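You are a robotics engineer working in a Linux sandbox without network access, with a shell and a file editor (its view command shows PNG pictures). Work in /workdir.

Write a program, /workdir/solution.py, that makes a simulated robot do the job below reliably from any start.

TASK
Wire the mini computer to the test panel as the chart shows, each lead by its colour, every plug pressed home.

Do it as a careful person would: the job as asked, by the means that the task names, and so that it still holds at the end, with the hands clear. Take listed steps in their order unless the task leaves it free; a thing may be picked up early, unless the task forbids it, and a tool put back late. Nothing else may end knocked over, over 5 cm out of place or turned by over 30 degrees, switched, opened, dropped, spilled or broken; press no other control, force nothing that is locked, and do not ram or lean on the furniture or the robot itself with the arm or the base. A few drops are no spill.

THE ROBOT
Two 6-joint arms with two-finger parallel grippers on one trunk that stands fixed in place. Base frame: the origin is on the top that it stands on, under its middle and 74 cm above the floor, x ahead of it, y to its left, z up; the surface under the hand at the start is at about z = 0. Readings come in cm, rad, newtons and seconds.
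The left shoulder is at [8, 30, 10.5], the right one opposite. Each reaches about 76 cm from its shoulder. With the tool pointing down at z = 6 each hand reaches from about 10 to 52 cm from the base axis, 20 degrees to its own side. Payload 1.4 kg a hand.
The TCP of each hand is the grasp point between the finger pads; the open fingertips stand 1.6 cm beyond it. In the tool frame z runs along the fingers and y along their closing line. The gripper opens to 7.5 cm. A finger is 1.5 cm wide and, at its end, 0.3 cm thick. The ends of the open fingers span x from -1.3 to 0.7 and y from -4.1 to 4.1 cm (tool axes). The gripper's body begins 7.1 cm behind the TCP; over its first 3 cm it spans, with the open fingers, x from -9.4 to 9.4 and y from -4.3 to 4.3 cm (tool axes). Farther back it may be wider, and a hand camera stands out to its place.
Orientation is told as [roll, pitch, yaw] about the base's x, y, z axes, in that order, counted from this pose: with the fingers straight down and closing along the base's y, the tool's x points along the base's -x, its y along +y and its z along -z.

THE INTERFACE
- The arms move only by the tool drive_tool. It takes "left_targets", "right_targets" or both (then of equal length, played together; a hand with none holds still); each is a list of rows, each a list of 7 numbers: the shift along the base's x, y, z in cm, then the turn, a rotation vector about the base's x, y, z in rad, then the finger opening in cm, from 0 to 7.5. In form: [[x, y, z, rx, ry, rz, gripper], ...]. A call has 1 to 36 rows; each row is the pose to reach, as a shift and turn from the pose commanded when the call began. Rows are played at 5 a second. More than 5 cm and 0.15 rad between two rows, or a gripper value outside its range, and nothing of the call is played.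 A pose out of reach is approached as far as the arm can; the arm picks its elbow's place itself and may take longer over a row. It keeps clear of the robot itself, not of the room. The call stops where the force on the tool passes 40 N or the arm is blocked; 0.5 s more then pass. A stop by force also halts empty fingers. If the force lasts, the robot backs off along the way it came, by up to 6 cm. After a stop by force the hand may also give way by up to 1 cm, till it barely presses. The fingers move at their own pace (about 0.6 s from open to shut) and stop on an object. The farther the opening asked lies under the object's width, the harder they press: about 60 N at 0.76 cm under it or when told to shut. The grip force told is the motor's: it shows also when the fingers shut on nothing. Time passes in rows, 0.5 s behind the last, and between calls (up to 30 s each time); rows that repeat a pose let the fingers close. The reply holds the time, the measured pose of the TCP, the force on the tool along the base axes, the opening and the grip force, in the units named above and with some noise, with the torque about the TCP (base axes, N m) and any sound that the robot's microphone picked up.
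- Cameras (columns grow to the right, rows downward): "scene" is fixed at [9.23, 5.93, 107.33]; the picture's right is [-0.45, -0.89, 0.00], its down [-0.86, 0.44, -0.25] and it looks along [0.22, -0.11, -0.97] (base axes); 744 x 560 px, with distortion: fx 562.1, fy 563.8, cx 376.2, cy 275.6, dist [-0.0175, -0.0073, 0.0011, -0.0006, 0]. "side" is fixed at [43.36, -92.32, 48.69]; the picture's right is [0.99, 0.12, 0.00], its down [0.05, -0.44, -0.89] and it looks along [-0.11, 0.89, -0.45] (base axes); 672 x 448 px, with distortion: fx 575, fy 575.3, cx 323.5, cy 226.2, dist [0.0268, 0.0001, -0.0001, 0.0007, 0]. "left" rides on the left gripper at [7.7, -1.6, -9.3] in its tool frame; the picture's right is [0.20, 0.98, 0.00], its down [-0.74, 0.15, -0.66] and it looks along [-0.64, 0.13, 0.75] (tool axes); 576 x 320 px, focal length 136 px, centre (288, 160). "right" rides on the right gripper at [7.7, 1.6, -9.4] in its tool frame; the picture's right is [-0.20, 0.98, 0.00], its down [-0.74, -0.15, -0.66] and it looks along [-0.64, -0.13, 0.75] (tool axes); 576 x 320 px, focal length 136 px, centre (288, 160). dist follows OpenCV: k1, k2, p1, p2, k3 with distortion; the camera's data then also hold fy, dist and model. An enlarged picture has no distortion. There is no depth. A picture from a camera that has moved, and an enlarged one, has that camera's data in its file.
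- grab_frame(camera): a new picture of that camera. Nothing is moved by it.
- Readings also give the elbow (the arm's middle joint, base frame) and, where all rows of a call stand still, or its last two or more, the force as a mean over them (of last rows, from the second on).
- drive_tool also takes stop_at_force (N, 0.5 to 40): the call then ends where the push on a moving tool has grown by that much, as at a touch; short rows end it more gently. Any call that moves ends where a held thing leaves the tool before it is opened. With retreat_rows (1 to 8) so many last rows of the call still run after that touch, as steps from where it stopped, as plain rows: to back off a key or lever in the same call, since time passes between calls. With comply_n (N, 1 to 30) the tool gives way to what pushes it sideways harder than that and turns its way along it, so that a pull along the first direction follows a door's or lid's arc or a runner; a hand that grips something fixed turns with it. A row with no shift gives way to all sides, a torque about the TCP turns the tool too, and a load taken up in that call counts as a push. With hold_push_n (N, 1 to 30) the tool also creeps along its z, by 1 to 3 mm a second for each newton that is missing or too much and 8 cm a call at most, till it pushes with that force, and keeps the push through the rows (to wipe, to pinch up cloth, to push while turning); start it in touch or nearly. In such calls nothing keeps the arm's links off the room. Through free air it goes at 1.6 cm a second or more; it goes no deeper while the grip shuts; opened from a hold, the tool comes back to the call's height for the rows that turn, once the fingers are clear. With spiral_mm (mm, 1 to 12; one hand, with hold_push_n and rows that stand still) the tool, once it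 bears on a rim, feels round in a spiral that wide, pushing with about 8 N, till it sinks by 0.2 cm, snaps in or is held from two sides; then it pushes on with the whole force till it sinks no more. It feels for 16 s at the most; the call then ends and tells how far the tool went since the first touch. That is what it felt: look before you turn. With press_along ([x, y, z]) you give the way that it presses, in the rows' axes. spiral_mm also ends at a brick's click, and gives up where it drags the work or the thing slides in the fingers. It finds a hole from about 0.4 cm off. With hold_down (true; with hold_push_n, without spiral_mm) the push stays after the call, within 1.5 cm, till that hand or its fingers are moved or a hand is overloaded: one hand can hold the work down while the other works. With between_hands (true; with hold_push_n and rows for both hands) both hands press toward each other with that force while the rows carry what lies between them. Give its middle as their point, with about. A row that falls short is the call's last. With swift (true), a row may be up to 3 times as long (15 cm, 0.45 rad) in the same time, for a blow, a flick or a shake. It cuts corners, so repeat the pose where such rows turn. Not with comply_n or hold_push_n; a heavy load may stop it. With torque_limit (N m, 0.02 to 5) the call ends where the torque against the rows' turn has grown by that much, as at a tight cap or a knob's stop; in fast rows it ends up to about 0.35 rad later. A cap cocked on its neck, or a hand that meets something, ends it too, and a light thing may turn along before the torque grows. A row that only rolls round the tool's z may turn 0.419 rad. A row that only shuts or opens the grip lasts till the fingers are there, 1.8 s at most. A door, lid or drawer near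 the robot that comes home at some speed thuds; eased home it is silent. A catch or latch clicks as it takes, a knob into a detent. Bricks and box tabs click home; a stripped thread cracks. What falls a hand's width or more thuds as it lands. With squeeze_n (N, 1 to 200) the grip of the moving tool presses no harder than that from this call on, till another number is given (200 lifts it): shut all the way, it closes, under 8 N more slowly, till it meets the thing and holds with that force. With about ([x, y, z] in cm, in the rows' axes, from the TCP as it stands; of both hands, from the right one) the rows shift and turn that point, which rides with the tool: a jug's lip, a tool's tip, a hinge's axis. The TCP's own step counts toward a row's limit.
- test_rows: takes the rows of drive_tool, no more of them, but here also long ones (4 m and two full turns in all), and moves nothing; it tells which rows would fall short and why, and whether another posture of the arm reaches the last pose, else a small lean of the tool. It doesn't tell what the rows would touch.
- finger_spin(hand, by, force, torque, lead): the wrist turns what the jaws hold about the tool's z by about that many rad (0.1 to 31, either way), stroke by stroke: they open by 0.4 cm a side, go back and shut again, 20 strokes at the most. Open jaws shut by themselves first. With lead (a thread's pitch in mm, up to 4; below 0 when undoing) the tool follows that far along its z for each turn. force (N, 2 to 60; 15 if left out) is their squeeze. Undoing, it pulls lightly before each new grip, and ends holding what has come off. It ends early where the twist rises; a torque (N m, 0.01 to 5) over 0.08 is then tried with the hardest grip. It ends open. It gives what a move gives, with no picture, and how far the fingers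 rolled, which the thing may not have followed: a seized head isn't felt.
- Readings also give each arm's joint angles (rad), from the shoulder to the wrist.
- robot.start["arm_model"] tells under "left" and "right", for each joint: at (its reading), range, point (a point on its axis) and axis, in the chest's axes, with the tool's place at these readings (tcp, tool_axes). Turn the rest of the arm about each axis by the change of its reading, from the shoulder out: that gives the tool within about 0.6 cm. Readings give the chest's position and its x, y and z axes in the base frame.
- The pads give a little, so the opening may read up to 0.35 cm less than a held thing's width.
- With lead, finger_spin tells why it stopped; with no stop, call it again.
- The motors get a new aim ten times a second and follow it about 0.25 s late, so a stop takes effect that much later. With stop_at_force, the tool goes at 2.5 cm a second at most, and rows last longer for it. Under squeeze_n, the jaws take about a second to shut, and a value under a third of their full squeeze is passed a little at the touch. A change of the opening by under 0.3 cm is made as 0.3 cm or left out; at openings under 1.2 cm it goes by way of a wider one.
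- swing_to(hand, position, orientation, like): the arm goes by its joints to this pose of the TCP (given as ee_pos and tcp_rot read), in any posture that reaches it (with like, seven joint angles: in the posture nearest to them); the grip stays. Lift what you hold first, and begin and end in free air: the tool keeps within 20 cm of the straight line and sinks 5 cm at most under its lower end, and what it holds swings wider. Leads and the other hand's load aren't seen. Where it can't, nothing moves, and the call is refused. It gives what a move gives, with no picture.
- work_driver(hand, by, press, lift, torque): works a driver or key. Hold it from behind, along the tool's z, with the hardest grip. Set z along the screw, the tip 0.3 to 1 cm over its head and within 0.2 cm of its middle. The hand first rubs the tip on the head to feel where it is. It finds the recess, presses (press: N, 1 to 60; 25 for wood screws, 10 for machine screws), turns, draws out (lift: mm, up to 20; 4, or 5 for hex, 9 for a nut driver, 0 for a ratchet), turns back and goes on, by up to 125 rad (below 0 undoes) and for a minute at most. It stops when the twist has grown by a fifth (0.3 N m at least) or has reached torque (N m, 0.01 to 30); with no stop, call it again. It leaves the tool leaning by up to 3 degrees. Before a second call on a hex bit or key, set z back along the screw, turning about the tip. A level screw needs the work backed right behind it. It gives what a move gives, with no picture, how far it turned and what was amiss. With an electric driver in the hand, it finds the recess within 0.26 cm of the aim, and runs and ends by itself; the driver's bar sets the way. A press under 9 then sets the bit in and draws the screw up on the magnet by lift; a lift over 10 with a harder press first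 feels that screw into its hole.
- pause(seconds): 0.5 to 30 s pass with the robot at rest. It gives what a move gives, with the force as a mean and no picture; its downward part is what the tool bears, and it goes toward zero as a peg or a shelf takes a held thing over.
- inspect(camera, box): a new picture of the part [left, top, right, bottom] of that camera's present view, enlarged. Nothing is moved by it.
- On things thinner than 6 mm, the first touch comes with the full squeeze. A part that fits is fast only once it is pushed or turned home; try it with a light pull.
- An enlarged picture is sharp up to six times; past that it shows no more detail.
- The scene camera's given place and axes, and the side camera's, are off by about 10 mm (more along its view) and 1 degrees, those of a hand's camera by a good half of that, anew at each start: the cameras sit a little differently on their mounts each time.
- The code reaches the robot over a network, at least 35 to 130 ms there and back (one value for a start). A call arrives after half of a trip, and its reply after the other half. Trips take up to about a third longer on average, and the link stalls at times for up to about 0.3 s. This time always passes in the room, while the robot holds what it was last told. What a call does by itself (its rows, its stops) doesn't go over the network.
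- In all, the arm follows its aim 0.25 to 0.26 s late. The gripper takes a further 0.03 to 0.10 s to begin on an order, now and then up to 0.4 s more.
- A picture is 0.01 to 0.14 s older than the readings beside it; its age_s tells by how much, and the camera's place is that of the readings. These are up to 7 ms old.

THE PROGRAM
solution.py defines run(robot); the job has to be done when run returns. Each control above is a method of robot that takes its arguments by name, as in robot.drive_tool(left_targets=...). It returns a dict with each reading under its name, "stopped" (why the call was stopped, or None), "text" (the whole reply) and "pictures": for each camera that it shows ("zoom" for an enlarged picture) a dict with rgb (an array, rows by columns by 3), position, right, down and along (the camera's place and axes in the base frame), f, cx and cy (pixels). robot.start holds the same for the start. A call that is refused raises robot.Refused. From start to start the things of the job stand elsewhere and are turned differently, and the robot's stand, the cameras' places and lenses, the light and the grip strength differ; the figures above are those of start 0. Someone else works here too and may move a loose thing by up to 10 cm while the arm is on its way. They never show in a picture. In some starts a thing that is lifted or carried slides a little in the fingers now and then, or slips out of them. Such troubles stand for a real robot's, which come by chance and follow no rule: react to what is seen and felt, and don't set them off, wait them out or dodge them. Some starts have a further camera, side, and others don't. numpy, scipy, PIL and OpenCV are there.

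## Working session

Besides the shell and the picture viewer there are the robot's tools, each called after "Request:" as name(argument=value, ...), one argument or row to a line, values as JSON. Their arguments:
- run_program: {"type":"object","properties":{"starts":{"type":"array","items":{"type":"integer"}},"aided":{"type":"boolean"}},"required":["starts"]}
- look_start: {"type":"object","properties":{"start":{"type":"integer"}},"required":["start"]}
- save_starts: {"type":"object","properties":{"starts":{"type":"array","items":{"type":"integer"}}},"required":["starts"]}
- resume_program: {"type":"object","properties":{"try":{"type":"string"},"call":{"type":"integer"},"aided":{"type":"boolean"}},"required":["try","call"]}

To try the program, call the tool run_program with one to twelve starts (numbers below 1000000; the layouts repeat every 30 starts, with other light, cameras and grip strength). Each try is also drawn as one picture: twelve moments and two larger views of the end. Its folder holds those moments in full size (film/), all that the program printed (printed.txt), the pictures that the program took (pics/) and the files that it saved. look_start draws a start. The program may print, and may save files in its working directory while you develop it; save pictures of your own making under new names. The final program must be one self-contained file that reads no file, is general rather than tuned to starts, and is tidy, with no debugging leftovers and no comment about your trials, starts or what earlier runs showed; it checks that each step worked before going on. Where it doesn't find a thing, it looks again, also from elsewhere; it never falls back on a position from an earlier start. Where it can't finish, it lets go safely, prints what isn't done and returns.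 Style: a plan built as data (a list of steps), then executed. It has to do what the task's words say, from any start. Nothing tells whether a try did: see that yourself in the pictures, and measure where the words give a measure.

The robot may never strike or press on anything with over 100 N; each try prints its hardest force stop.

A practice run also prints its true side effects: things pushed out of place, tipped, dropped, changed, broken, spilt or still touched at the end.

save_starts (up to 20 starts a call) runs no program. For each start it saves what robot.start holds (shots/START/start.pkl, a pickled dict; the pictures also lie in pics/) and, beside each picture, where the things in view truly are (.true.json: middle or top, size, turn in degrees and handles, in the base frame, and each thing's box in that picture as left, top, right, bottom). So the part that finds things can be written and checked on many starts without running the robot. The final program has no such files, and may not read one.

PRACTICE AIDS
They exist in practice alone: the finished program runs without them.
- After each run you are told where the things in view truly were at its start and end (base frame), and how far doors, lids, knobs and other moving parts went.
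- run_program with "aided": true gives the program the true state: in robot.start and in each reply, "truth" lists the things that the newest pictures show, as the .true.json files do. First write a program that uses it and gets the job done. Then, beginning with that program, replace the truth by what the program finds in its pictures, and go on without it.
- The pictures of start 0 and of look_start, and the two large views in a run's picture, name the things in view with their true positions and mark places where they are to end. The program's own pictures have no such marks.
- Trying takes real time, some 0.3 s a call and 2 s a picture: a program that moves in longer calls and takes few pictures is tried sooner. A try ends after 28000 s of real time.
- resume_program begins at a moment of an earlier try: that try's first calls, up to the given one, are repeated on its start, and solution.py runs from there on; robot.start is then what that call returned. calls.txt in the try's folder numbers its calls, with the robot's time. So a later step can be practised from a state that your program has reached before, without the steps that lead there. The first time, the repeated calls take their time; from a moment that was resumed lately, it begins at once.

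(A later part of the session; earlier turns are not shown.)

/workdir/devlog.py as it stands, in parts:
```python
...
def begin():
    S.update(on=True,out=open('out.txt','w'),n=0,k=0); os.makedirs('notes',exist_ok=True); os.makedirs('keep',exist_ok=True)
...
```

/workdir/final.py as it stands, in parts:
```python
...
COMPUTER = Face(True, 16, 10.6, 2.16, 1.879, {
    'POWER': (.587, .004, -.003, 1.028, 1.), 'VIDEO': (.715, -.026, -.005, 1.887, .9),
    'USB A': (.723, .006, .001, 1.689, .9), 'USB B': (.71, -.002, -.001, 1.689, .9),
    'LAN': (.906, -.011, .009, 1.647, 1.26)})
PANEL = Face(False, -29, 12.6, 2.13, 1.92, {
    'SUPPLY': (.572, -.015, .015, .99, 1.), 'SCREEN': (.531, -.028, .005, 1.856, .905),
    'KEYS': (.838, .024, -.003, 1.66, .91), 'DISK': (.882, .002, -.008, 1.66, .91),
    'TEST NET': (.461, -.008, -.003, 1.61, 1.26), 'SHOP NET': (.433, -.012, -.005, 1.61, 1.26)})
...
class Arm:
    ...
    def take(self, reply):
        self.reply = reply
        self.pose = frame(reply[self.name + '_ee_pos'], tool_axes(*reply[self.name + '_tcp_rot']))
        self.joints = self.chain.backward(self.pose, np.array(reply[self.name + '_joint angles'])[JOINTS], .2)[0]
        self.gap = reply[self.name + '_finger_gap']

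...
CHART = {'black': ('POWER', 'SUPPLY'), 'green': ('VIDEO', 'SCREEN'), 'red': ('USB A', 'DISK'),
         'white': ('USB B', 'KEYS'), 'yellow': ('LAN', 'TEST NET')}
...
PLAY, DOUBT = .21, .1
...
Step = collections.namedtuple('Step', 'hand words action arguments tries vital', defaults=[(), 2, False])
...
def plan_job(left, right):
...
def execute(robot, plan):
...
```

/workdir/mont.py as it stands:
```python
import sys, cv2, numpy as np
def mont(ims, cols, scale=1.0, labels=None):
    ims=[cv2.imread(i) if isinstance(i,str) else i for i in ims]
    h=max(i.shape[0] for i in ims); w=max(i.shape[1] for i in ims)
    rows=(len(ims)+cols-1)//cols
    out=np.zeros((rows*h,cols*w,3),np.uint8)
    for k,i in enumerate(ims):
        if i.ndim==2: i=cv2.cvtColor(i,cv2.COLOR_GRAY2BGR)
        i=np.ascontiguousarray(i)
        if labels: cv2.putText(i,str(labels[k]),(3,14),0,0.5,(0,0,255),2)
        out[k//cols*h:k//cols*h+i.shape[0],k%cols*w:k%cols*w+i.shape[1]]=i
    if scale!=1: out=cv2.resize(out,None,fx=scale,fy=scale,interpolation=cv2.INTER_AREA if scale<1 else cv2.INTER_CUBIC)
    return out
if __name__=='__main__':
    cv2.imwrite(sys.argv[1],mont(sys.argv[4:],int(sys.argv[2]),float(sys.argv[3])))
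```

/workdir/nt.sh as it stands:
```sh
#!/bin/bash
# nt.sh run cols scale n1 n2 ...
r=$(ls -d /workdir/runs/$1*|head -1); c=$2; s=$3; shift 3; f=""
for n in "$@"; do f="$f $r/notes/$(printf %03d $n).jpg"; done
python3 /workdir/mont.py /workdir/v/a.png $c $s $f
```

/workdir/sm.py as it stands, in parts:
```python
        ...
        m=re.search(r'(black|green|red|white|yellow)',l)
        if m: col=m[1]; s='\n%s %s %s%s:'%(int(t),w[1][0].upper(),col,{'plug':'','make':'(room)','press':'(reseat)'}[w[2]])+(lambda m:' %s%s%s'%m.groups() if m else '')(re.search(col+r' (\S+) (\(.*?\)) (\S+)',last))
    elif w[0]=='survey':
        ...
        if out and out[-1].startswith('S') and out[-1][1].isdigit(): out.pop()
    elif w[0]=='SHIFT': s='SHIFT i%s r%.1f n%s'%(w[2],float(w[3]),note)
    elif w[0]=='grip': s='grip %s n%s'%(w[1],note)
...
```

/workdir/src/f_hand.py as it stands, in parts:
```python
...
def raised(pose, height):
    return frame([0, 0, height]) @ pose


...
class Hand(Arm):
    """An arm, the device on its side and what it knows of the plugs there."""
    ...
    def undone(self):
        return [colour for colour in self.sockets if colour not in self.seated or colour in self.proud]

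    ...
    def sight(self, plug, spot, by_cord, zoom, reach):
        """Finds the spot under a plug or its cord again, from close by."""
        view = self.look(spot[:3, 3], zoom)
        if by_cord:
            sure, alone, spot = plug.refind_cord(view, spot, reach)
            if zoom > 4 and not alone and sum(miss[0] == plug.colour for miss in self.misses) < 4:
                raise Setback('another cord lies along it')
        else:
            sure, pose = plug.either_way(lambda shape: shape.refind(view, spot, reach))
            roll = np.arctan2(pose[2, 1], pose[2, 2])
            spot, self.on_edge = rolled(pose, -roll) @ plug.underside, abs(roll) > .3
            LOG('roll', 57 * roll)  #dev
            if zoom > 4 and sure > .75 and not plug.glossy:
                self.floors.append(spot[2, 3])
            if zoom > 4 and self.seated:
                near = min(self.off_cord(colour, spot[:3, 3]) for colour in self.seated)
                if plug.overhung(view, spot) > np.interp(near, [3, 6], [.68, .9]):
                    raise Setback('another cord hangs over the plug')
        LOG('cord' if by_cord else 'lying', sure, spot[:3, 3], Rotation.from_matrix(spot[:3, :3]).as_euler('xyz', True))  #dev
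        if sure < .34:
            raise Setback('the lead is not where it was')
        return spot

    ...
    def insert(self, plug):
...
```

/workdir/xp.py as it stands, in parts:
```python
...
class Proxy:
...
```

```bash
cd /workdir; sed -i "s/for miss in self.misses) < 4:/for miss in self.misses) < 3:/" src/f_hand.py; python3 build.py; sed -i "s/{'plug':'','make':'(room)','press':'(reseat)'}/{'plug':'','make':'(room)','press':'(reseat)','lift':'(lift)'}/; s/s='SHIFT i%s r%.1f n%s'%(w\[2\],float(w\[3\]),note)/s='SHIFT %s%s c%.1f n%s'%('i' if w[-1]!='False' else 'far',w[2],float(w[3]),note)/" sm.py
cat > xp_left.py <<'E'
import sys; sys.path.insert(0,'/workdir')
from xp import *
def go(robot,n,seated,rounds):
    begin()
    P=Proxy(robot,n)
    hands=[Hand(P,nm,face,{c:s[e] for c,s in CHART.items()}) for e,(nm,face) in enumerate([('left',COMPUTER),('right',PANEL)])]
    hands[0].other,hands[1].other=hands[::-1]
    r=robot.pause(seconds=.5)
    for h in hands: h.take(r); h.aim=h.pose; h.adrift=True; h.go(raised(h.pose,.1))
    left,right=hands; right.seated=set(CHART); left.seated=set(seated)
    execute(robot,plan_job(left,right)[:6]+[Step(h,'square',Hand.square_up) for h in hands]+[Step(left,'look',plan_wiring,[rounds]),Step(left,'check',Hand.check_plugs,[PLAY])])
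    print(left.undone())
E
cat > solution.py <<'E'
import sys; sys.path.insert(0,'/workdir')
from xp_left import *
def run(robot): go(robot,113,[],2)
E
grep -n " 65[0-9]\.[0-9] s\| 64[0-9]\.[0-9] s" runs/048_start116/calls.txt | head; grep -n " 51[0-9]\.[0-9] s" runs/048_start116/calls.txt; ./seg.sh 048_start116 505 525
```

```text
394:394 640.4 s drive_tool
395:395 640.5 s inspect
396:396 643.1 s drive_tool
397:397 643.2 s inspect
398:398 646.3 s drive_tool
399:399 646.3 s inspect
400:400 649.0 s drive_tool
401:401 649.0 s inspect
402:402 652.4 s drive_tool
403:403 652.4 s inspect
320:320 513.9 s drive_tool
321:321 514.0 s inspect
322:322 516.5 s drive_tool
323:323 516.5 s inspect
324:324 518.4 s test_rows
p 12 t 506.6 at [20.6 7.65 2.69] err [0.09 -0.28 0.37 -0.72 -0.63 1.07] F [-0.5, -0.4, 1.6] gap 0.42
laid 0.42
p 4 t 508.2 at [20.59 7.64 2.63] err [0.08 -0.29 0.31 -0.79 -0.52 0.56] F [-1.0, -0.6, 1.4] gap 1.72
p 4 t 509.5 at [20.57 8. 9.68] err [0.06 0.07 -0.82 0.55 0.13 0.66] F [0.3, -0.5, -1.6] gap 1.72
p 19 t 513.9 at [30.8 25.25 12.73] err [-0.01 -0.02 -0.27 0.17 -0.63 -0.68] F [-3.6, 0.7, -1.3] gap 7.49
p 5 t 516.5 at [20.78 24.51 11.87] err [0.78 0.24 -0.13 0.71 -0.2 -0.26] F [2.5, 0.0, 1.6] gap 7.49
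 note 96 trace keep 86
SHIFT yellow 0 1.358
p 18 t 522.5 at [20.94 18.35 6.31] err [0.15 -0.09 0.21 -0.45 0.34 1.13] F [0.8, 0.0, 0.3] gap 2.78
 note 97 plug yellow 0.85 keep 87
 note 98 plug yellow 0.84 keep 87
roll 0.358
lying 0.555 [20.19 17.84 -0.07] [-0. -3.34 95.44]
grasp [0. 0. 3.14] 0.579 1.3
```

Request:
save_starts(
  starts=[113,116],
)

```text
shots/113: start.pkl, pics/000_scene.true.json, pics/000_right.true.json, pics/000_left.true.json, pics/000_side.true.json
shots/116: start.pkl, pics/000_scene.true.json, pics/000_right.true.json, pics/000_left.true.json, pics/000_side.true.json
```

Request:
resume_program(
  try="048_start113",
  call=223,
)

```text
start 113: the program ran to its end; ended at 574 s after 113 calls; force stops 1, the hardest at 40 N; side effects: none; picture: runs/050_start113/film.png
truly, at the start (base frame, cm): black test lead middle [26.3, 0.4, 0.3]; black lead plug middle [28.3, 32.4, 0.6], turned -5.0 degrees; black lead plug middle [24.2, -31.5, 0.6], turned -177.0 degrees; green test lead middle [36.4, 0.9, 0.3]; green lead plug middle [38.8, 32.9, 0.6], turned -8.0 degrees; green lead plug middle [33.9, -31.1, 0.6], turned 173.0 degrees; red test lead middle [18.5, 4.1, 0.2]; red lead plug middle [18.8, 36.5, 0.5], turned -1.0 degrees; red lead plug middle [18.1, -28.4, 0.5], turned 179.0 degrees; white test lead middle [38.6, -13.4, 0.2]; white lead plug middle [38.8, 18.9, 0.5], turned 2.0 degrees; white lead plug middle [35.8, -45.5, 0.5], turned 171.0 degrees; yellow test lead middle [25.3, -10.4, 0.3]; yellow lead plug middle [22.7, 21.5, 0.6], turned -1.0 degrees; yellow lead plug middle [28.5, -42.3, 0.6], turned -175.0 degrees; thumb nut middle [25.2, -52.3, 1.6], turned 180.0 degrees
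truly, at the end (base frame, cm): black test lead middle [27.4, 0.9, 0.9]; black lead plug middle [28.2, 32.1, 0.6], turned -3.0 degrees; black lead plug middle [38.9, -20.0, 4.5], turned -90.0 degrees; green test lead middle [28.5, -0.7, 1.1]; green lead plug middle [32.4, 30.4, 0.6], turned -9.0 degrees; green lead plug middle [38.9, -24.0, 4.6], turned -90.0 degrees; red test lead middle [23.1, -8.5, 1.1]; red lead plug middle [18.7, 23.0, 0.5], turned 0.0 degrees; red lead plug middle [39.0, -32.0, 4.6], turned -90.0 degrees; white test lead middle [26.9, -10.9, 1.7]; white lead plug middle [39.0, 11.0, 4.5], turned -90.0 degrees; white lead plug middle [39.0, -28.0, 4.6], turned -90.0 degrees; yellow test lead middle [27.8, -12.0, 1.6]; yellow lead plug middle [39.0, 7.0, 4.5], turned -90.0 degrees; yellow lead plug middle [39.0, -36.0, 4.5], turned -91.0 degrees; thumb nut middle [25.2, -52.3, 1.6], turned 180.0 degrees
['black', 'green', 'red']
```

```bash
cd /workdir; python3 sm.py 050_start113 | cut -c1-400; grep -n "note.*\(trace\|cord\)" runs/050_start113/out.txt | head; cp stub.py solution.py; cat stub.py; n=$(grep "note.*\(trace\|cord\)" runs/050_start113/out.txt | head -8 | awk '{print $2}'); ./nt.sh 050_start113 4 0.55 $n
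```

```text
S2 
417 L white: 0.64(39.9 17.5)113 | SHIFT far24 c8.8 n4 | STOP row 5 (left hand): the force on the tool passed its limit a | grip -0.31 n6 | bed(29 24)77 c0.9 | S1 0.74(36.2 13.7)38 | grip -0.1 n9 | DONE | S2 
502 L yellow: 0.79(22.9 21.0)96 | SHIFT i0 c0.0 n16 | grip -0.13 n18 | bed(25 17)49 c-2.3 | S1 0.55(26.8 15.6)45 | grip -0.1 n21 | DONE
37:  note 4 trace keep 7
40:  note 5 cord 0.76 0.00 keep 8
44:  note 6 cord 0.75 0.00 keep 9
113:  note 16 trace keep 18
import sys; sys.path.insert(0,'/workdir')
from core import run
```

View /workdir/v/a.png

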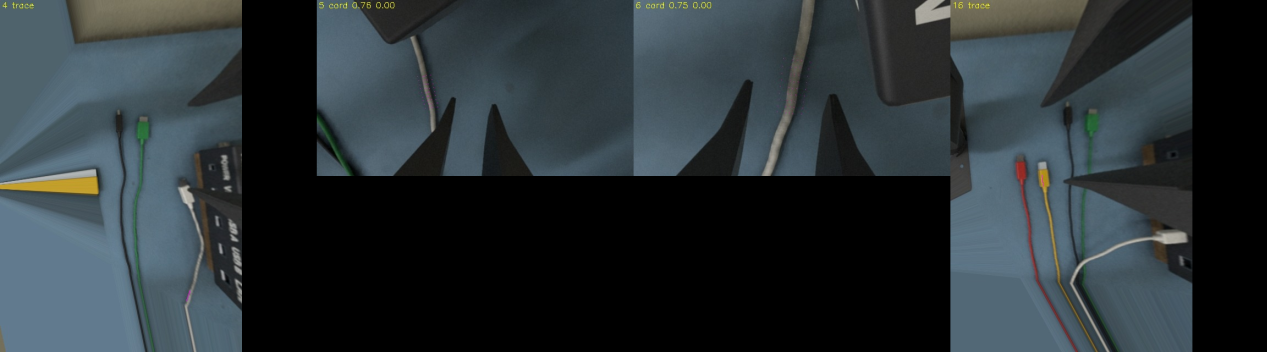

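Request:
run_program(
  starts=[116,118,112,123,124,125,126,127,128,129,130,131],
)

```text
start 116: the program ran to its end; ended at 1456 s after 902 calls; force stops 1, the hardest at 40 N; side effects: none; picture: runs/051_start116/film.png
truly, at the start (base frame, cm): black test lead middle [32.0, 3.4, 0.3]; black lead plug middle [31.7, 35.7, 0.6], turned 1.0 degrees; black lead plug middle [32.3, -29.0, 0.6], turned -179.0 degrees; green test lead middle [25.9, 1.6, 0.3]; green lead plug middle [24.2, 33.5, 0.6], turned 1.0 degrees; green lead plug middle [27.5, -30.5, 0.6], turned -176.0 degrees; red test lead middle [15.8, 6.2, 0.3]; red lead plug middle [17.7, 37.8, 0.5], turned -4.0 degrees; red lead plug middle [11.8, -24.2, 0.5], turned -170.0 degrees; white test lead middle [24.0, -9.6, 0.2]; white lead plug middle [26.0, 22.6, 0.5], turned -3.0 degrees; white lead plug middle [22.4, -42.0, 0.5], turned 177.0 degrees; yellow test lead middle [13.5, -11.7, 0.3]; yellow lead plug middle [16.0, 20.0, 0.6], turned -7.0 degrees; yellow lead plug middle [13.8, -43.9, 0.6], turned 178.0 degrees; wiring chart middle [56.5, -7.0, 17.9], turned -90.0 degrees
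truly, at the end (base frame, cm): black test lead middle [21.9, 1.2, 1.7]; black lead plug middle [33.9, 23.0, 4.6], turned -90.0 degrees; black lead plug middle [33.8, -19.9, 4.5], turned -92.0 degrees; green test lead middle [22.3, -0.8, 1.5]; green lead plug middle [33.9, 19.0, 4.5], turned -90.0 degrees; green lead plug middle [33.8, -24.0, 4.6], turned -89.0 degrees; red test lead middle [21.7, -8.3, 2.2]; red lead plug middle [34.0, 14.9, 4.5], turned -89.0 degrees; red lead plug middle [34.0, -31.9, 4.6], turned -93.0 degrees; white test lead middle [21.6, -9.1, 1.5]; white lead plug middle [34.0, 11.0, 4.6], turned -90.0 degrees; white lead plug middle [34.0, -28.1, 4.6], turned -88.0 degrees; yellow test lead middle [17.6, -10.9, 1.4]; yellow lead plug middle [34.0, 7.0, 4.6], turned -90.0 degrees; yellow lead plug middle [23.6, -33.1, 1.0], turned -93.0 degrees; thumb nut middle [20.2, -52.3, 1.6], turned 180.0 degrees
The right hand was to plug the yellow lead into TEST NET, but: the fingers do not get down beside the lead
The right hand was to plug the yellow lead into TEST NET, but: the fingers do not get down beside the lead
The right hand was to plug the red lead into DISK, but: the fingers do not get down beside the lead
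The right hand was to plug the red lead into DISK, but: the fingers did not close on the lead alone
The right hand was to plug the red lead into DISK, but: the fingers did not close on the lead alone
The right hand was to plug the red lead into DISK, but: the fingers did not close on the lead alone
The right hand was to plug the red lead into DISK, but: the fingers did not close on the lead alone
The right hand was to plug the yellow lead into TEST NET, but: the fingers did not close on the lead alone
The right hand was to plug the yellow lead into TEST NET, but: the fingers did not close on the cord
The right hand was to plug the yellow lead into TEST NET, but: the fingers did not close on the cord
The right hand was to plug the yellow lead into TEST NET, but: the fingers did not close on the cord
The right hand was to plug the yellow lead into TEST NET, but: the fingers did not close on the cord
The right hand was to plug the yellow lead into TEST NET, but: the fingers did not close on the cord
The right hand was to plug the yellow lead into TEST NET, but: the fingers did not close on the cord
The right hand was to plug the yellow lead into TEST NET, but: the lead is not where it was
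The right hand was to plug the yellow lead into TEST NET, but: stopped in row 19 (right hand): the arm was blocked (forearm on something outside); the commanded pose is now the measured one
Not done: the yellow lead is not home in TEST NET

start 118: the program ran to its end; ended at 825 s after 481 calls; force stops 0; side effects: none; picture: runs/051_start118/film.png
truly, at the start (base frame, cm): black test lead middle [23.3, -1.1, 0.3]; black lead plug middle [20.8, 31.2, 0.6], turned 4.0 degrees; black lead plug middle [25.9, -33.4, 0.6], turned -175.0 degrees; green test lead middle [37.2, -2.1, 0.3]; green lead plug middle [36.8, 30.3, 0.6], turned -2.0 degrees; green lead plug middle [37.3, -34.4, 0.6], turned -180.0 degrees; red test lead middle [16.4, -10.3, 0.2]; red lead plug middle [16.3, 22.1, 0.5], turned 0.0 degrees; red lead plug middle [16.5, -42.8, 0.5], turned -180.0 degrees; white test lead middle [32.5, -12.3, 0.3]; white lead plug middle [38.0, 19.2, 0.5], turned -19.0 degrees; white lead plug middle [26.4, -43.8, 0.5], turned 172.0 degrees; yellow test lead middle [26.5, -13.1, 0.3]; yellow lead plug middle [23.1, 19.2, 0.6], turned 5.0 degrees; yellow lead plug middle [30.9, -45.3, 0.6], turned -172.0 degrees; spacer middle [20.8, -52.3, 1.7], turned -90.0 degrees
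truly, at the end (base frame, cm): black test lead middle [26.1, 0.8, 1.6]; black lead plug middle [38.9, 23.0, 4.5], turned -90.0 degrees; black lead plug middle [38.9, -20.0, 4.5], turned -90.0 degrees; green test lead middle [26.5, -3.2, 1.6]; green lead plug middle [38.9, 19.0, 4.5], turned -90.0 degrees; green lead plug middle [38.9, -24.0, 4.6], turned -90.0 degrees; red test lead middle [27.2, -8.7, 2.4]; red lead plug middle [39.0, 15.0, 4.5], turned -90.0 degrees; red lead plug middle [39.0, -32.0, 4.6], turned -91.0 degrees; white test lead middle [26.0, -9.6, 1.6]; white lead plug middle [39.0, 11.0, 4.6], turned -90.0 degrees; white lead plug middle [39.0, -28.0, 4.6], turned -89.0 degrees; yellow test lead middle [27.0, -13.9, 1.6]; yellow lead plug middle [39.1, 7.0, 4.6], turned -90.0 degrees; yellow lead plug middle [39.0, -36.0, 4.6], turned -90.0 degrees; thumb nut middle [25.2, -52.3, 1.6], turned 180.0 degrees
All ten plugs are home.

start 112: the program ran to its end; ended at 832 s after 510 calls; force stops 0; side effects: none; picture: runs/051_start112/film.png
truly, at the start (base frame, cm): black test lead middle [35.3, -7.4, 0.3]; black lead plug middle [34.3, 24.9, 0.6], turned 2.0 degrees; black lead plug middle [36.5, -39.8, 0.6], turned -178.0 degrees; green test lead middle [32.8, 5.8, 0.3]; green lead plug middle [32.3, 38.1, 0.6], turned 1.0 degrees; green lead plug middle [33.3, -26.6, 0.6], turned -179.0 degrees; red test lead middle [14.7, 4.2, 0.2]; red lead plug middle [14.4, 36.7, 0.5], turned 0.0 degrees; red lead plug middle [14.9, -28.2, 0.5], turned -180.0 degrees; white test lead middle [28.5, -5.3, 0.2]; white lead plug middle [28.3, 27.1, 0.5], turned 0.0 degrees; white lead plug middle [28.8, -37.8, 0.5], turned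 -180.0 degrees; yellow test lead middle [22.2, -8.0, 0.3]; yellow lead plug middle [22.0, 24.5, 0.6], turned 0.0 degrees; yellow lead plug middle [22.5, -40.5, 0.6], turned -180.0 degrees; new mainboard middle [39.5, -56.5, 4.2], turned -90.0 degrees
truly, at the end (base frame, cm): black test lead middle [26.7, 6.5, 1.7]; black lead plug middle [38.9, 28.0, 4.5], turned -89.0 degrees; black lead plug middle [38.9, -15.0, 4.6], turned -90.0 degrees; green test lead middle [26.8, 3.2, 1.5]; green lead plug middle [38.9, 24.0, 4.5], turned -90.0 degrees; green lead plug middle [38.9, -18.9, 4.5], turned -90.0 degrees; red test lead middle [27.2, -3.8, 2.2]; red lead plug middle [39.0, 20.0, 4.5], turned -90.0 degrees; red lead plug middle [39.0, -27.0, 4.6], turned -91.0 degrees; white test lead middle [26.0, -4.1, 1.5]; white lead plug middle [39.0, 16.0, 4.6], turned -90.0 degrees; white lead plug middle [39.0, -23.0, 4.6], turned -89.0 degrees; yellow test lead middle [26.0, -9.8, 1.7]; yellow lead plug middle [39.1, 12.0, 4.6], turned -90.0 degrees; yellow lead plug middle [39.1, -31.0, 4.6], turned -90.0 degrees; thumb nut middle [25.2, -47.3, 1.6], turned 180.0 degrees
All ten plugs are home.

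start 123: the program ran to its end; ended at 823 s after 495 calls; force stops 1, the hardest at 40 N; side effects: none; picture: runs/051_start123/film.png
truly, at the start (base frame, cm): black test lead middle [31.9, 6.3, 0.3]; black lead plug middle [31.7, 38.5, 0.6], turned 0.0 degrees; black lead plug middle [31.7, -25.9, 0.6], turned -179.0 degrees; green test lead middle [37.5, 2.3, 0.3]; green lead plug middle [38.8, 34.7, 0.6], turned -2.0 degrees; green lead plug middle [36.3, -30.0, 0.6], turned 178.0 degrees; red test lead middle [16.3, -1.7, 0.2]; red lead plug middle [14.9, 30.8, 0.5], turned 2.0 degrees; red lead plug middle [17.7, -34.1, 0.5], turned -178.0 degrees; white test lead middle [30.2, -9.7, 0.3]; white lead plug middle [30.6, 22.7, 0.7], turned -3.0 degrees; white lead plug middle [30.8, -42.0, 0.5], turned 180.0 degrees; yellow test lead middle [25.9, -1.0, 0.3]; yellow lead plug middle [30.4, 31.1, 0.6], turned -9.0 degrees; yellow lead plug middle [21.4, -33.2, 0.6], turned 172.0 degrees; thumb nut middle [25.2, -52.3, 1.6], turned 180.0 degrees
truly, at the end (base frame, cm): black test lead middle [29.1, 2.5, 2.0]; black lead plug middle [38.9, 23.0, 4.5], turned -147.0 degrees; black lead plug middle [38.9, -20.0, 4.6], turned -90.0 degrees; green test lead middle [26.4, -1.8, 1.6]; green lead plug middle [38.9, 19.0, 4.5], turned -90.0 degrees; green lead plug middle [38.9, -24.0, 4.5], turned -90.0 degrees; red test lead middle [27.1, -8.8, 2.1]; red lead plug middle [39.0, 15.0, 4.6], turned -90.0 degrees; red lead plug middle [39.0, -32.0, 4.6], turned -91.0 degrees; white test lead middle [26.6, -9.8, 1.5]; white lead plug middle [39.0, 11.0, 4.6], turned -89.0 degrees; white lead plug middle [39.0, -28.0, 4.6], turned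 -89.0 degrees; yellow test lead middle [26.2, -13.5, 1.8]; yellow lead plug middle [39.1, 7.0, 4.6], turned -90.0 degrees; yellow lead plug middle [39.0, -36.0, 4.6], turned -92.0 degrees; thumb nut middle [25.2, -52.3, 1.6], turned 180.0 degrees
All ten plugs are home.

start 124: the program ran to its end; ended at 639 s after 392 calls; force stops 1, the hardest at 40 N; side effects: none; picture: runs/051_start124/film.png
truly, at the start (base frame, cm): black test lead middle [17.8, -0.1, 0.3]; black lead plug middle [22.4, 31.9, 0.6], turned -9.0 degrees; black lead plug middle [11.9, -32.0, 0.6], turned 166.0 degrees; green test lead middle [30.3, 5.5, 0.3]; green lead plug middle [33.8, 37.2, 0.6], turned -3.0 degrees; green lead plug middle [26.7, -25.9, 0.6], turned 178.0 degrees; red test lead middle [13.4, -6.6, 0.2]; red lead plug middle [12.8, 25.8, 0.5], turned 1.0 degrees; red lead plug middle [14.3, -39.0, 0.5], turned -178.0 degrees; white test lead middle [30.2, -6.4, 0.2]; white lead plug middle [30.0, 25.4, 0.5], turned -10.0 degrees; white lead plug middle [29.7, -38.4, 0.5], turned -179.0 degrees; yellow test lead middle [18.2, -0.1, 0.3]; yellow lead plug middle [16.9, 31.7, 0.6], turned -5.0 degrees; yellow lead plug middle [19.4, -32.0, 0.6], turned -179.0 degrees; new mainboard middle [34.5, -56.5, 4.2], turned -90.0 degrees
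truly, at the end (base frame, cm): black test lead middle [20.0, 5.3, 1.0]; black lead plug middle [23.6, 33.1, 0.7], turned -141.0 degrees; black lead plug middle [33.9, -15.0, 4.5], turned -90.0 degrees; green test lead middle [15.9, 1.5, 1.4]; green lead plug middle [18.5, 27.1, 1.0], turned -33.0 degrees; green lead plug middle [33.9, -19.0, 4.6], turned -90.0 degrees; red test lead middle [15.9, -5.7, 0.9]; red lead plug middle [12.8, 25.2, 0.5], turned -6.0 degrees; red lead plug middle [34.0, -27.0, 4.6], turned -90.0 degrees; white test lead middle [20.9, -2.2, 1.6]; white lead plug middle [34.0, 16.0, 4.6], turned -90.0 degrees; white lead plug middle [34.0, -23.0, 4.6], turned -90.0 degrees; yellow test lead middle [19.9, -6.5, 1.0]; yellow lead plug middle [13.6, 24.3, 1.6], turned 29.0 degrees; yellow lead plug middle [34.0, -31.0, 4.5], turned -91.0 degrees; thumb nut middle [20.2, -47.3, 1.6], turned 180.0 degrees
The right hand was to plug the black lead into SUPPLY, but: the fingers did not close on the lead alone
The right hand was to plug the black lead into SUPPLY, but: another cord lies along it
The left hand was to plug the green lead into VIDEO, but: the fingers did not close on the lead alone
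The left hand was to plug the green lead into VIDEO, but: something holds the hand up
The left hand was to look at the loose plugs, but: something holds the hand up
The left hand was to look at the loose plugs, but: something holds the hand up
The left hand was to check the plugs, but: something holds the hand up
The left hand was to check the plugs, but: something holds the hand up
The left hand was to stand clear, but: something holds the hand up
The left hand was to stand clear, but: something holds the hand up
Not done: the black lead is not home in POWER; the green lead is not home in VIDEO; the red lead is not home in USB A; the yellow lead is not home in LAN

start 125: the program ran to its end; ended at 828 s after 498 calls; force stops 0; side effects: none; picture: runs/051_start125/film.png
truly, at the start (base frame, cm): black test lead middle [24.9, -6.1, 0.3]; black lead plug middle [23.4, 26.1, 0.6], turned 12.0 degrees; black lead plug middle [25.6, -38.4, 0.6], turned -178.0 degrees; green test lead middle [34.8, -9.5, 0.3]; green lead plug middle [32.9, 22.8, 0.6], turned 4.0 degrees; green lead plug middle [36.9, -41.8, 0.6], turned -176.0 degrees; red test lead middle [12.5, -16.0, 0.2]; red lead plug middle [10.8, 16.4, 0.5], turned 3.0 degrees; red lead plug middle [14.2, -48.4, 0.5], turned -177.0 degrees; white test lead middle [29.6, -14.3, 0.2]; white lead plug middle [29.0, 18.1, 0.5], turned 1.0 degrees; white lead plug middle [30.3, -46.7, 0.5], turned -179.0 degrees; yellow test lead middle [20.8, -15.7, 0.3]; yellow lead plug middle [21.2, 16.8, 0.6], turned -1.0 degrees; yellow lead plug middle [19.4, -48.2, 0.6], turned 177.0 degrees; wiring chart middle [61.5, -10.3, 17.9], turned -92.0 degrees
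truly, at the end (base frame, cm): black test lead middle [26.1, -3.7, 1.7]; black lead plug middle [38.9, 18.0, 4.6], turned -90.0 degrees; black lead plug middle [38.9, -25.0, 4.5], turned -90.0 degrees; green test lead middle [26.4, -6.4, 1.6]; green lead plug middle [38.9, 13.9, 4.5], turned -90.0 degrees; green lead plug middle [38.9, -28.9, 4.5], turned -91.0 degrees; red test lead middle [27.0, -13.4, 2.2]; red lead plug middle [39.0, 9.9, 4.5], turned -89.0 degrees; red lead plug middle [39.0, -37.0, 4.6], turned -91.0 degrees; white test lead middle [26.3, -13.3, 1.6]; white lead plug middle [39.0, 6.0, 4.6], turned -90.0 degrees; white lead plug middle [39.0, -33.1, 4.6], turned -89.0 degrees; yellow test lead middle [26.3, -20.4, 1.8]; yellow lead plug middle [39.1, 2.0, 4.6], turned -90.0 degrees; yellow lead plug middle [39.0, -41.0, 4.6], turned -91.0 degrees; thumb nut middle [25.2, -57.3, 1.6], turned 180.0 degrees
The left hand was to plug the yellow lead into LAN, but: another cord hangs over the plug
The left hand was to plug the yellow lead into LAN, but: another cord hangs over the plug
All ten plugs are home.

start 126: the program ran to its end; ended at 686 s after 416 calls; force stops 1, the hardest at 40 N; side effects: none; picture: runs/051_start126/film.png
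truly, at the start (base frame, cm): black test lead middle [25.3, 0.7, 0.3]; black lead plug middle [20.3, 32.3, 0.6], turned 14.0 degrees; black lead plug middle [26.6, -31.4, 0.6], turned -178.0 degrees; green test lead middle [38.9, 1.8, 0.3]; green lead plug middle [40.6, 34.1, 0.6], turned -3.0 degrees; green lead plug middle [37.3, -30.5, 0.6], turned 177.0 degrees; red test lead middle [23.2, 6.8, 0.2]; red lead plug middle [27.8, 38.8, 0.5], turned -7.0 degrees; red lead plug middle [18.7, -25.4, 0.5], turned 172.0 degrees; white test lead middle [31.2, -10.2, 0.2]; white lead plug middle [36.1, 21.9, 0.5], turned -9.0 degrees; white lead plug middle [26.2, -42.3, 0.5], turned 169.0 degrees; yellow test lead middle [14.7, -13.5, 0.3]; yellow lead plug middle [14.2, 19.0, 0.6], turned 1.0 degrees; yellow lead plug middle [15.2, -46.0, 0.6], turned -179.0 degrees; thumb nut middle [25.2, -52.3, 1.6], turned 180.0 degrees
truly, at the end (base frame, cm): black test lead middle [26.3, 1.3, 1.7]; black lead plug middle [38.9, 23.0, 4.6], turned -90.0 degrees; black lead plug middle [38.9, -20.0, 4.5], turned -90.0 degrees; green test lead middle [26.7, -1.3, 1.6]; green lead plug middle [38.9, 19.0, 4.5], turned -90.0 degrees; green lead plug middle [38.9, -24.0, 4.6], turned -90.0 degrees; red test lead middle [27.1, -8.5, 2.0]; red lead plug middle [39.0, 15.0, 4.5], turned -90.0 degrees; red lead plug middle [39.0, -32.0, 4.6], turned -91.0 degrees; white test lead middle [26.6, -9.0, 1.6]; white lead plug middle [39.0, 11.0, 4.6], turned -90.0 degrees; white lead plug middle [39.0, -28.1, 4.6], turned -89.0 degrees; yellow test lead middle [26.0, -14.7, 1.7]; yellow lead plug middle [39.0, 7.0, 4.5], turned -90.0 degrees; yellow lead plug middle [39.0, -36.0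, 4.6], turned -90.0 degrees; thumb nut middle [25.2, -52.3, 1.6], turned 180.0 degrees
All ten plugs are home.

start 127: the program ran to its end; ended at 795 s after 498 calls; force stops 1, the hardest at 40 N; side effects: none; picture: runs/051_start127/film.png
truly, at the start (base frame, cm): black test lead middle [24.5, -1.3, 0.3]; black lead plug middle [24.6, 31.0, 0.6], turned 1.0 degrees; black lead plug middle [26.0, -33.6, 0.6], turned -179.0 degrees; green test lead middle [36.5, 3.3, 0.3]; green lead plug middle [38.2, 35.6, 0.6], turned -3.0 degrees; green lead plug middle [34.8, -29.0, 0.6], turned 177.0 degrees; red test lead middle [16.3, -1.4, 0.2]; red lead plug middle [18.9, 31.0, 0.5], turned -5.0 degrees; red lead plug middle [13.6, -33.7, 0.5], turned 175.0 degrees; white test lead middle [33.3, -11.0, 0.3]; white lead plug middle [38.7, 21.0, 0.5], turned -14.0 degrees; white lead plug middle [29.4, -43.2, 0.5], turned 173.0 degrees; yellow test lead middle [25.0, -1.1, 0.3]; yellow lead plug middle [31.8, 30.4, 0.6], turned -12.0 degrees; yellow lead plug middle [20.8, -32.1, 0.6], turned -167.0 degrees; wiring chart middle [61.2, -10.6, 17.9], turned -89.0 degrees
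truly, at the end (base frame, cm): black test lead middle [26.1, 0.4, 1.9]; black lead plug middle [38.9, 23.0, 4.5], turned -90.0 degrees; black lead plug middle [38.9, -20.0, 4.6], turned -90.0 degrees; green test lead middle [26.4, -1.5, 1.5]; green lead plug middle [38.9, 19.0, 4.5], turned -90.0 degrees; green lead plug middle [38.9, -24.0, 4.6], turned -90.0 degrees; red test lead middle [27.0, -8.7, 2.2]; red lead plug middle [39.0, 15.0, 4.5], turned -90.0 degrees; red lead plug middle [39.0, -31.9, 4.6], turned -91.0 degrees; white test lead middle [26.0, -6.6, 1.6]; white lead plug middle [39.0, 11.0, 4.6], turned -90.0 degrees; white lead plug middle [39.0, -27.9, 4.6], turned -90.0 degrees; yellow test lead middle [26.4, -14.4, 1.6]; yellow lead plug middle [39.0, 7.0, 4.5], turned -90.0 degrees; yellow lead plug middle [39.1, -36.0, 4.6], turned -90.0 degrees; thumb nut middle [25.2, -52.3, 1.6], turned 180.0 degrees
All ten plugs are home.

start 128: the program ran to its end; ended at 881 s after 549 calls; force stops 0; side effects: none; picture: runs/051_start128/film.png
truly, at the start (base frame, cm): black test lead middle [22.8, 6.6, 0.3]; black lead plug middle [22.8, 38.8, 0.6], turned -2.0 degrees; black lead plug middle [21.0, -25.5, 0.6], turned 168.0 degrees; green test lead middle [29.6, 1.0, 0.3]; green lead plug middle [28.0, 33.4, 0.6], turned 3.0 degrees; green lead plug middle [31.3, -31.3, 0.6], turned -177.0 degrees; red test lead middle [14.7, 10.2, 0.2]; red lead plug middle [16.8, 42.6, 0.5], turned -4.0 degrees; red lead plug middle [12.6, -22.2, 0.5], turned 176.0 degrees; white test lead middle [26.7, -6.2, 0.2]; white lead plug middle [25.4, 26.2, 0.5], turned 2.0 degrees; white lead plug middle [28.1, -38.6, 0.5], turned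 -178.0 degrees; yellow test lead middle [21.1, -7.3, 0.3]; yellow lead plug middle [19.0, 24.7, 0.6], turned 2.0 degrees; yellow lead plug middle [24.5, -39.3, 0.6], turned -176.0 degrees; new mainboard middle [34.5, -56.5, 4.2], turned -90.0 degrees
truly, at the end (base frame, cm): black test lead middle [21.7, 6.1, 1.7]; black lead plug middle [33.9, 28.0, 4.6], turned -90.0 degrees; black lead plug middle [33.9, -15.0, 4.6], turned -90.0 degrees; green test lead middle [21.9, 2.8, 1.5]; green lead plug middle [33.9, 24.0, 4.5], turned -90.0 degrees; green lead plug middle [33.9, -19.0, 4.6], turned -90.0 degrees; red test lead middle [22.0, -3.4, 2.1]; red lead plug middle [34.0, 20.0, 4.5], turned -90.0 degrees; red lead plug middle [34.0, -26.9, 4.6], turned -91.0 degrees; white test lead middle [21.3, -5.1, 1.6]; white lead plug middle [34.0, 16.0, 4.6], turned -90.0 degrees; white lead plug middle [34.0, -23.0, 4.6], turned -90.0 degrees; yellow test lead middle [22.4, -7.4, 1.7]; yellow lead plug middle [34.1, 12.0, 4.6], turned -90.0 degrees; yellow lead plug middle [34.0, -30.9, 4.6], turned -93.0 degrees; thumb nut middle [20.2, -47.3, 1.6], turned 180.0 degrees
All ten plugs are home.

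start 129: the program ran to its end; ended at 802 s after 477 calls; force stops 1, the hardest at 40 N; side effects: none; picture: runs/051_start129/film.png
truly, at the start (base frame, cm): black test lead middle [26.5, 4.1, 0.3]; black lead plug middle [26.7, 36.4, 0.6], turned 0.0 degrees; black lead plug middle [26.5, -28.3, 0.6], turned 180.0 degrees; green test lead middle [32.5, -10.9, 0.3]; green lead plug middle [35.6, 21.4, 0.6], turned -5.0 degrees; green lead plug middle [29.4, -43.1, 0.6], turned 175.0 degrees; red test lead middle [14.5, -10.3, 0.2]; red lead plug middle [10.9, 21.9, 0.5], turned 6.0 degrees; red lead plug middle [18.2, -42.6, 0.5], turned -173.0 degrees; white test lead middle [38.5, 1.2, 0.2]; white lead plug middle [38.5, 33.6, 0.5], turned 0.0 degrees; white lead plug middle [38.7, -31.3, 0.5], turned -180.0 degrees; yellow test lead middle [23.1, -11.4, 0.3]; yellow lead plug middle [21.9, 21.0, 0.6], turned 2.0 degrees; yellow lead plug middle [24.3, -43.9, 0.6], turned -178.0 degrees; spacer middle [20.8, -52.3, 1.7], turned -90.0 degrees
truly, at the end (base frame, cm): black test lead middle [26.3, 1.7, 1.6]; black lead plug middle [38.9, 23.0, 4.6], turned -90.0 degrees; black lead plug middle [38.9, -20.0, 4.5], turned -90.0 degrees; green test lead middle [27.5, -3.6, 1.5]; green lead plug middle [38.9, 19.0, 4.6], turned -90.0 degrees; green lead plug middle [38.9, -24.0, 4.5], turned -89.0 degrees; red test lead middle [27.1, -9.2, 2.0]; red lead plug middle [39.0, 15.0, 4.5], turned -90.0 degrees; red lead plug middle [39.0, -32.0, 4.6], turned -91.0 degrees; white test lead middle [26.4, -6.1, 1.5]; white lead plug middle [39.0, 11.1, 4.6], turned -90.0 degrees; white lead plug middle [39.0, -28.0, 4.6], turned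 -90.0 degrees; yellow test lead middle [26.1, -14.3, 1.6]; yellow lead plug middle [39.1, 7.0, 4.6], turned -90.0 degrees; yellow lead plug middle [39.0, -36.0, 4.6], turned -91.0 degrees; thumb nut middle [25.2, -52.3, 1.6], turned 180.0 degrees
The right hand was to plug the white lead into KEYS, but: the fingers do not get down beside the lead
All ten plugs are home.

start 130: the program ran to its end; ended at 1139 s after 894 calls; force stops 0; side effects: none; picture: runs/051_start130/film.png
truly, at the start (base frame, cm): black test lead middle [20.4, 4.9, 0.3]; black lead plug middle [22.0, 37.2, 0.6], turned -3.0 degrees; black lead plug middle [18.9, -27.4, 0.6], turned 177.0 degrees; green test lead middle [26.5, 1.9, 0.3]; green lead plug middle [25.4, 34.3, 0.6], turned 2.0 degrees; green lead plug middle [27.6, -30.4, 0.6], turned -178.0 degrees; red test lead middle [16.4, 4.6, 0.2]; red lead plug middle [17.7, 36.9, 0.5], turned -4.0 degrees; red lead plug middle [11.5, -27.3, 0.5], turned 161.0 degrees; white test lead middle [31.9, 0.4, 0.2]; white lead plug middle [31.6, 32.9, 0.5], turned 1.0 degrees; white lead plug middle [32.3, -32.0, 0.5], turned -179.0 degrees; yellow test lead middle [14.9, -8.0, 0.3]; yellow lead plug middle [11.8, 24.1, 0.6], turned 4.0 degrees; yellow lead plug middle [17.0, -40.0, 0.6], turned -170.0 degrees; new mainboard middle [34.5, -56.5, 4.2], turned -90.0 degrees
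truly, at the end (base frame, cm): black test lead middle [22.7, 3.2, 1.8]; black lead plug middle [33.9, 28.0, 4.5], turned -90.0 degrees; black lead plug middle [33.9, -15.0, 4.6], turned -89.0 degrees; green test lead middle [21.8, 3.0, 1.3]; green lead plug middle [33.9, 24.0, 4.5], turned -90.0 degrees; green lead plug middle [33.9, -19.0, 4.5], turned -90.0 degrees; red test lead middle [19.2, -25.1, 1.4]; red lead plug middle [16.3, -4.6, 0.8], turned 40.0 degrees; red lead plug middle [34.0, -27.0, 4.5], turned -90.0 degrees; white test lead middle [21.1, -0.8, 1.6]; white lead plug middle [34.0, 16.0, 4.6], turned -90.0 degrees; white lead plug middle [34.0, -23.0, 4.6], turned -90.0 degrees; yellow test lead middle [19.1, -28.6, 2.2]; yellow lead plug middle [22.9, -14.1, 1.9], turned 165.0 degrees; yellow lead plug middle [34.1, -31.0, 4.6], turned 90.0 degrees; thumb nut middle [20.2, -47.3, 1.6], turned 180.0 degrees
The right hand was to plug the yellow lead into TEST NET, but: the fingers did not close on the lead alone
The right hand was to plug the yellow lead into TEST NET, but: stopped in row 6 (right hand): the held thing left the tool; the commanded pose is now the measured one
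The right hand was to plug the yellow lead into TEST NET, but: the plug does not come within reach
The left hand was to plug the yellow lead into LAN, but: no part of the lead is seen within reach
The left hand was to plug the yellow lead into LAN, but: no part of the lead is seen within reach
The left hand was to plug the red lead into USB A, but: no part of the lead is seen within reach
The left hand was to plug the red lead into USB A, but: no part of the lead is seen within reach
The left hand was to plug the yellow lead into LAN, but: no part of the lead is seen within reach
The left hand was to plug the yellow lead into LAN, but: no part of the lead is seen within reach
The left hand was to plug the red lead into USB A, but: no part of the lead is seen within reach
The left hand was to plug the red lead into USB A, but: no part of the lead is seen within reach
The left hand was to plug the yellow lead into LAN, but: no part of the lead is seen within reach
The left hand was to plug the yellow lead into LAN, but: no part of the lead is seen within reach
The left hand was to plug the red lead into USB A, but: no part of the lead is seen within reach
The left hand was to plug the red lead into USB A, but: no part of the lead is seen within reach
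Not done: the red lead is not home in USB A; the yellow lead is not home in LAN

start 131: the program ran to its end; ended at 1285 s after 750 calls; force stops 2, the hardest at 40 N; side effects: none; picture: runs/051_start131/film.png
truly, at the start (base frame, cm): black test lead middle [15.1, -13.9, 0.3]; black lead plug middle [15.3, 18.5, 0.6], turned 0.0 degrees; black lead plug middle [15.0, -46.2, 0.6], turned 180.0 degrees; green test lead middle [30.1, -13.4, 0.3]; green lead plug middle [33.9, 18.8, 0.6], turned -6.0 degrees; green lead plug middle [27.5, -45.6, 0.6], turned 174.0 degrees; red test lead middle [11.7, -13.2, 0.2]; red lead plug middle [12.3, 19.3, 0.5], turned -1.0 degrees; red lead plug middle [11.1, -45.6, 0.5], turned 179.0 degrees; white test lead middle [37.6, -12.2, 0.2]; white lead plug middle [37.9, 20.2, 0.5], turned 0.0 degrees; white lead plug middle [37.5, -44.7, 0.5], turned 180.0 degrees; yellow test lead middle [31.7, -5.4, 0.3]; yellow lead plug middle [28.9, 26.5, 0.6], turned 3.0 degrees; yellow lead plug middle [34.1, -37.4, 0.6], turned -177.0 degrees; thumb nut middle [25.2, -52.3, 1.6], turned 180.0 degrees
truly, at the end (base frame, cm): black test lead middle [26.1, 1.3, 1.7]; black lead plug middle [38.9, 23.0, 4.5], turned -90.0 degrees; black lead plug middle [38.9, -20.0, 4.5], turned -90.0 degrees; green test lead middle [26.9, -3.8, 1.6]; green lead plug middle [38.9, 19.0, 4.5], turned -90.0 degrees; green lead plug middle [38.8, -24.0, 4.5], turned -90.0 degrees; red test lead middle [27.0, -8.7, 2.3]; red lead plug middle [39.0, 15.0, 4.5], turned -90.0 degrees; red lead plug middle [39.0, -32.0, 4.6], turned -90.0 degrees; white test lead middle [26.1, -9.2, 1.6]; white lead plug middle [39.0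, 11.0, 4.6], turned -90.0 degrees; white lead plug middle [39.0, -28.0, 4.6], turned -90.0 degrees; yellow test lead middle [28.9, -13.2, 1.4]; yellow lead plug middle [39.1, 7.0, 4.6], turned -90.0 degrees; yellow lead plug middle [39.1, -36.0, 4.6], turned -90.0 degrees; thumb nut middle [25.2, -52.3, 1.6], turned 180.0 degrees
The right hand was to plug the white lead into KEYS, but: the fingers did not close on the lead alone
The right hand was to plug the white lead into KEYS, but: stopped in row 8 (right hand): the held thing left the tool; the commanded pose is now the measured one
The right hand was to plug the white lead into KEYS, but: the lead is out of reach there
The right hand was to plug the black lead into SUPPLY, but: another cord hangs over the plug
The right hand was to plug the black lead into SUPPLY, but: the fingers did not close on the lead alone
The right hand was to plug the black lead into SUPPLY, but: the plug sits askew in the fingers
The left hand was to plug the white lead into USB B, but: stopped in row 5 (left hand): the held thing left the tool; the commanded pose is now the measured one
The left hand was to plug the white lead into USB B, but: another cord lies along it
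The left hand was to plug the white lead into USB B, but: the lead is out of reach there
The left hand was to plug the black lead into POWER, but: the fingers do not get down beside the lead
All ten plugs are home.
```

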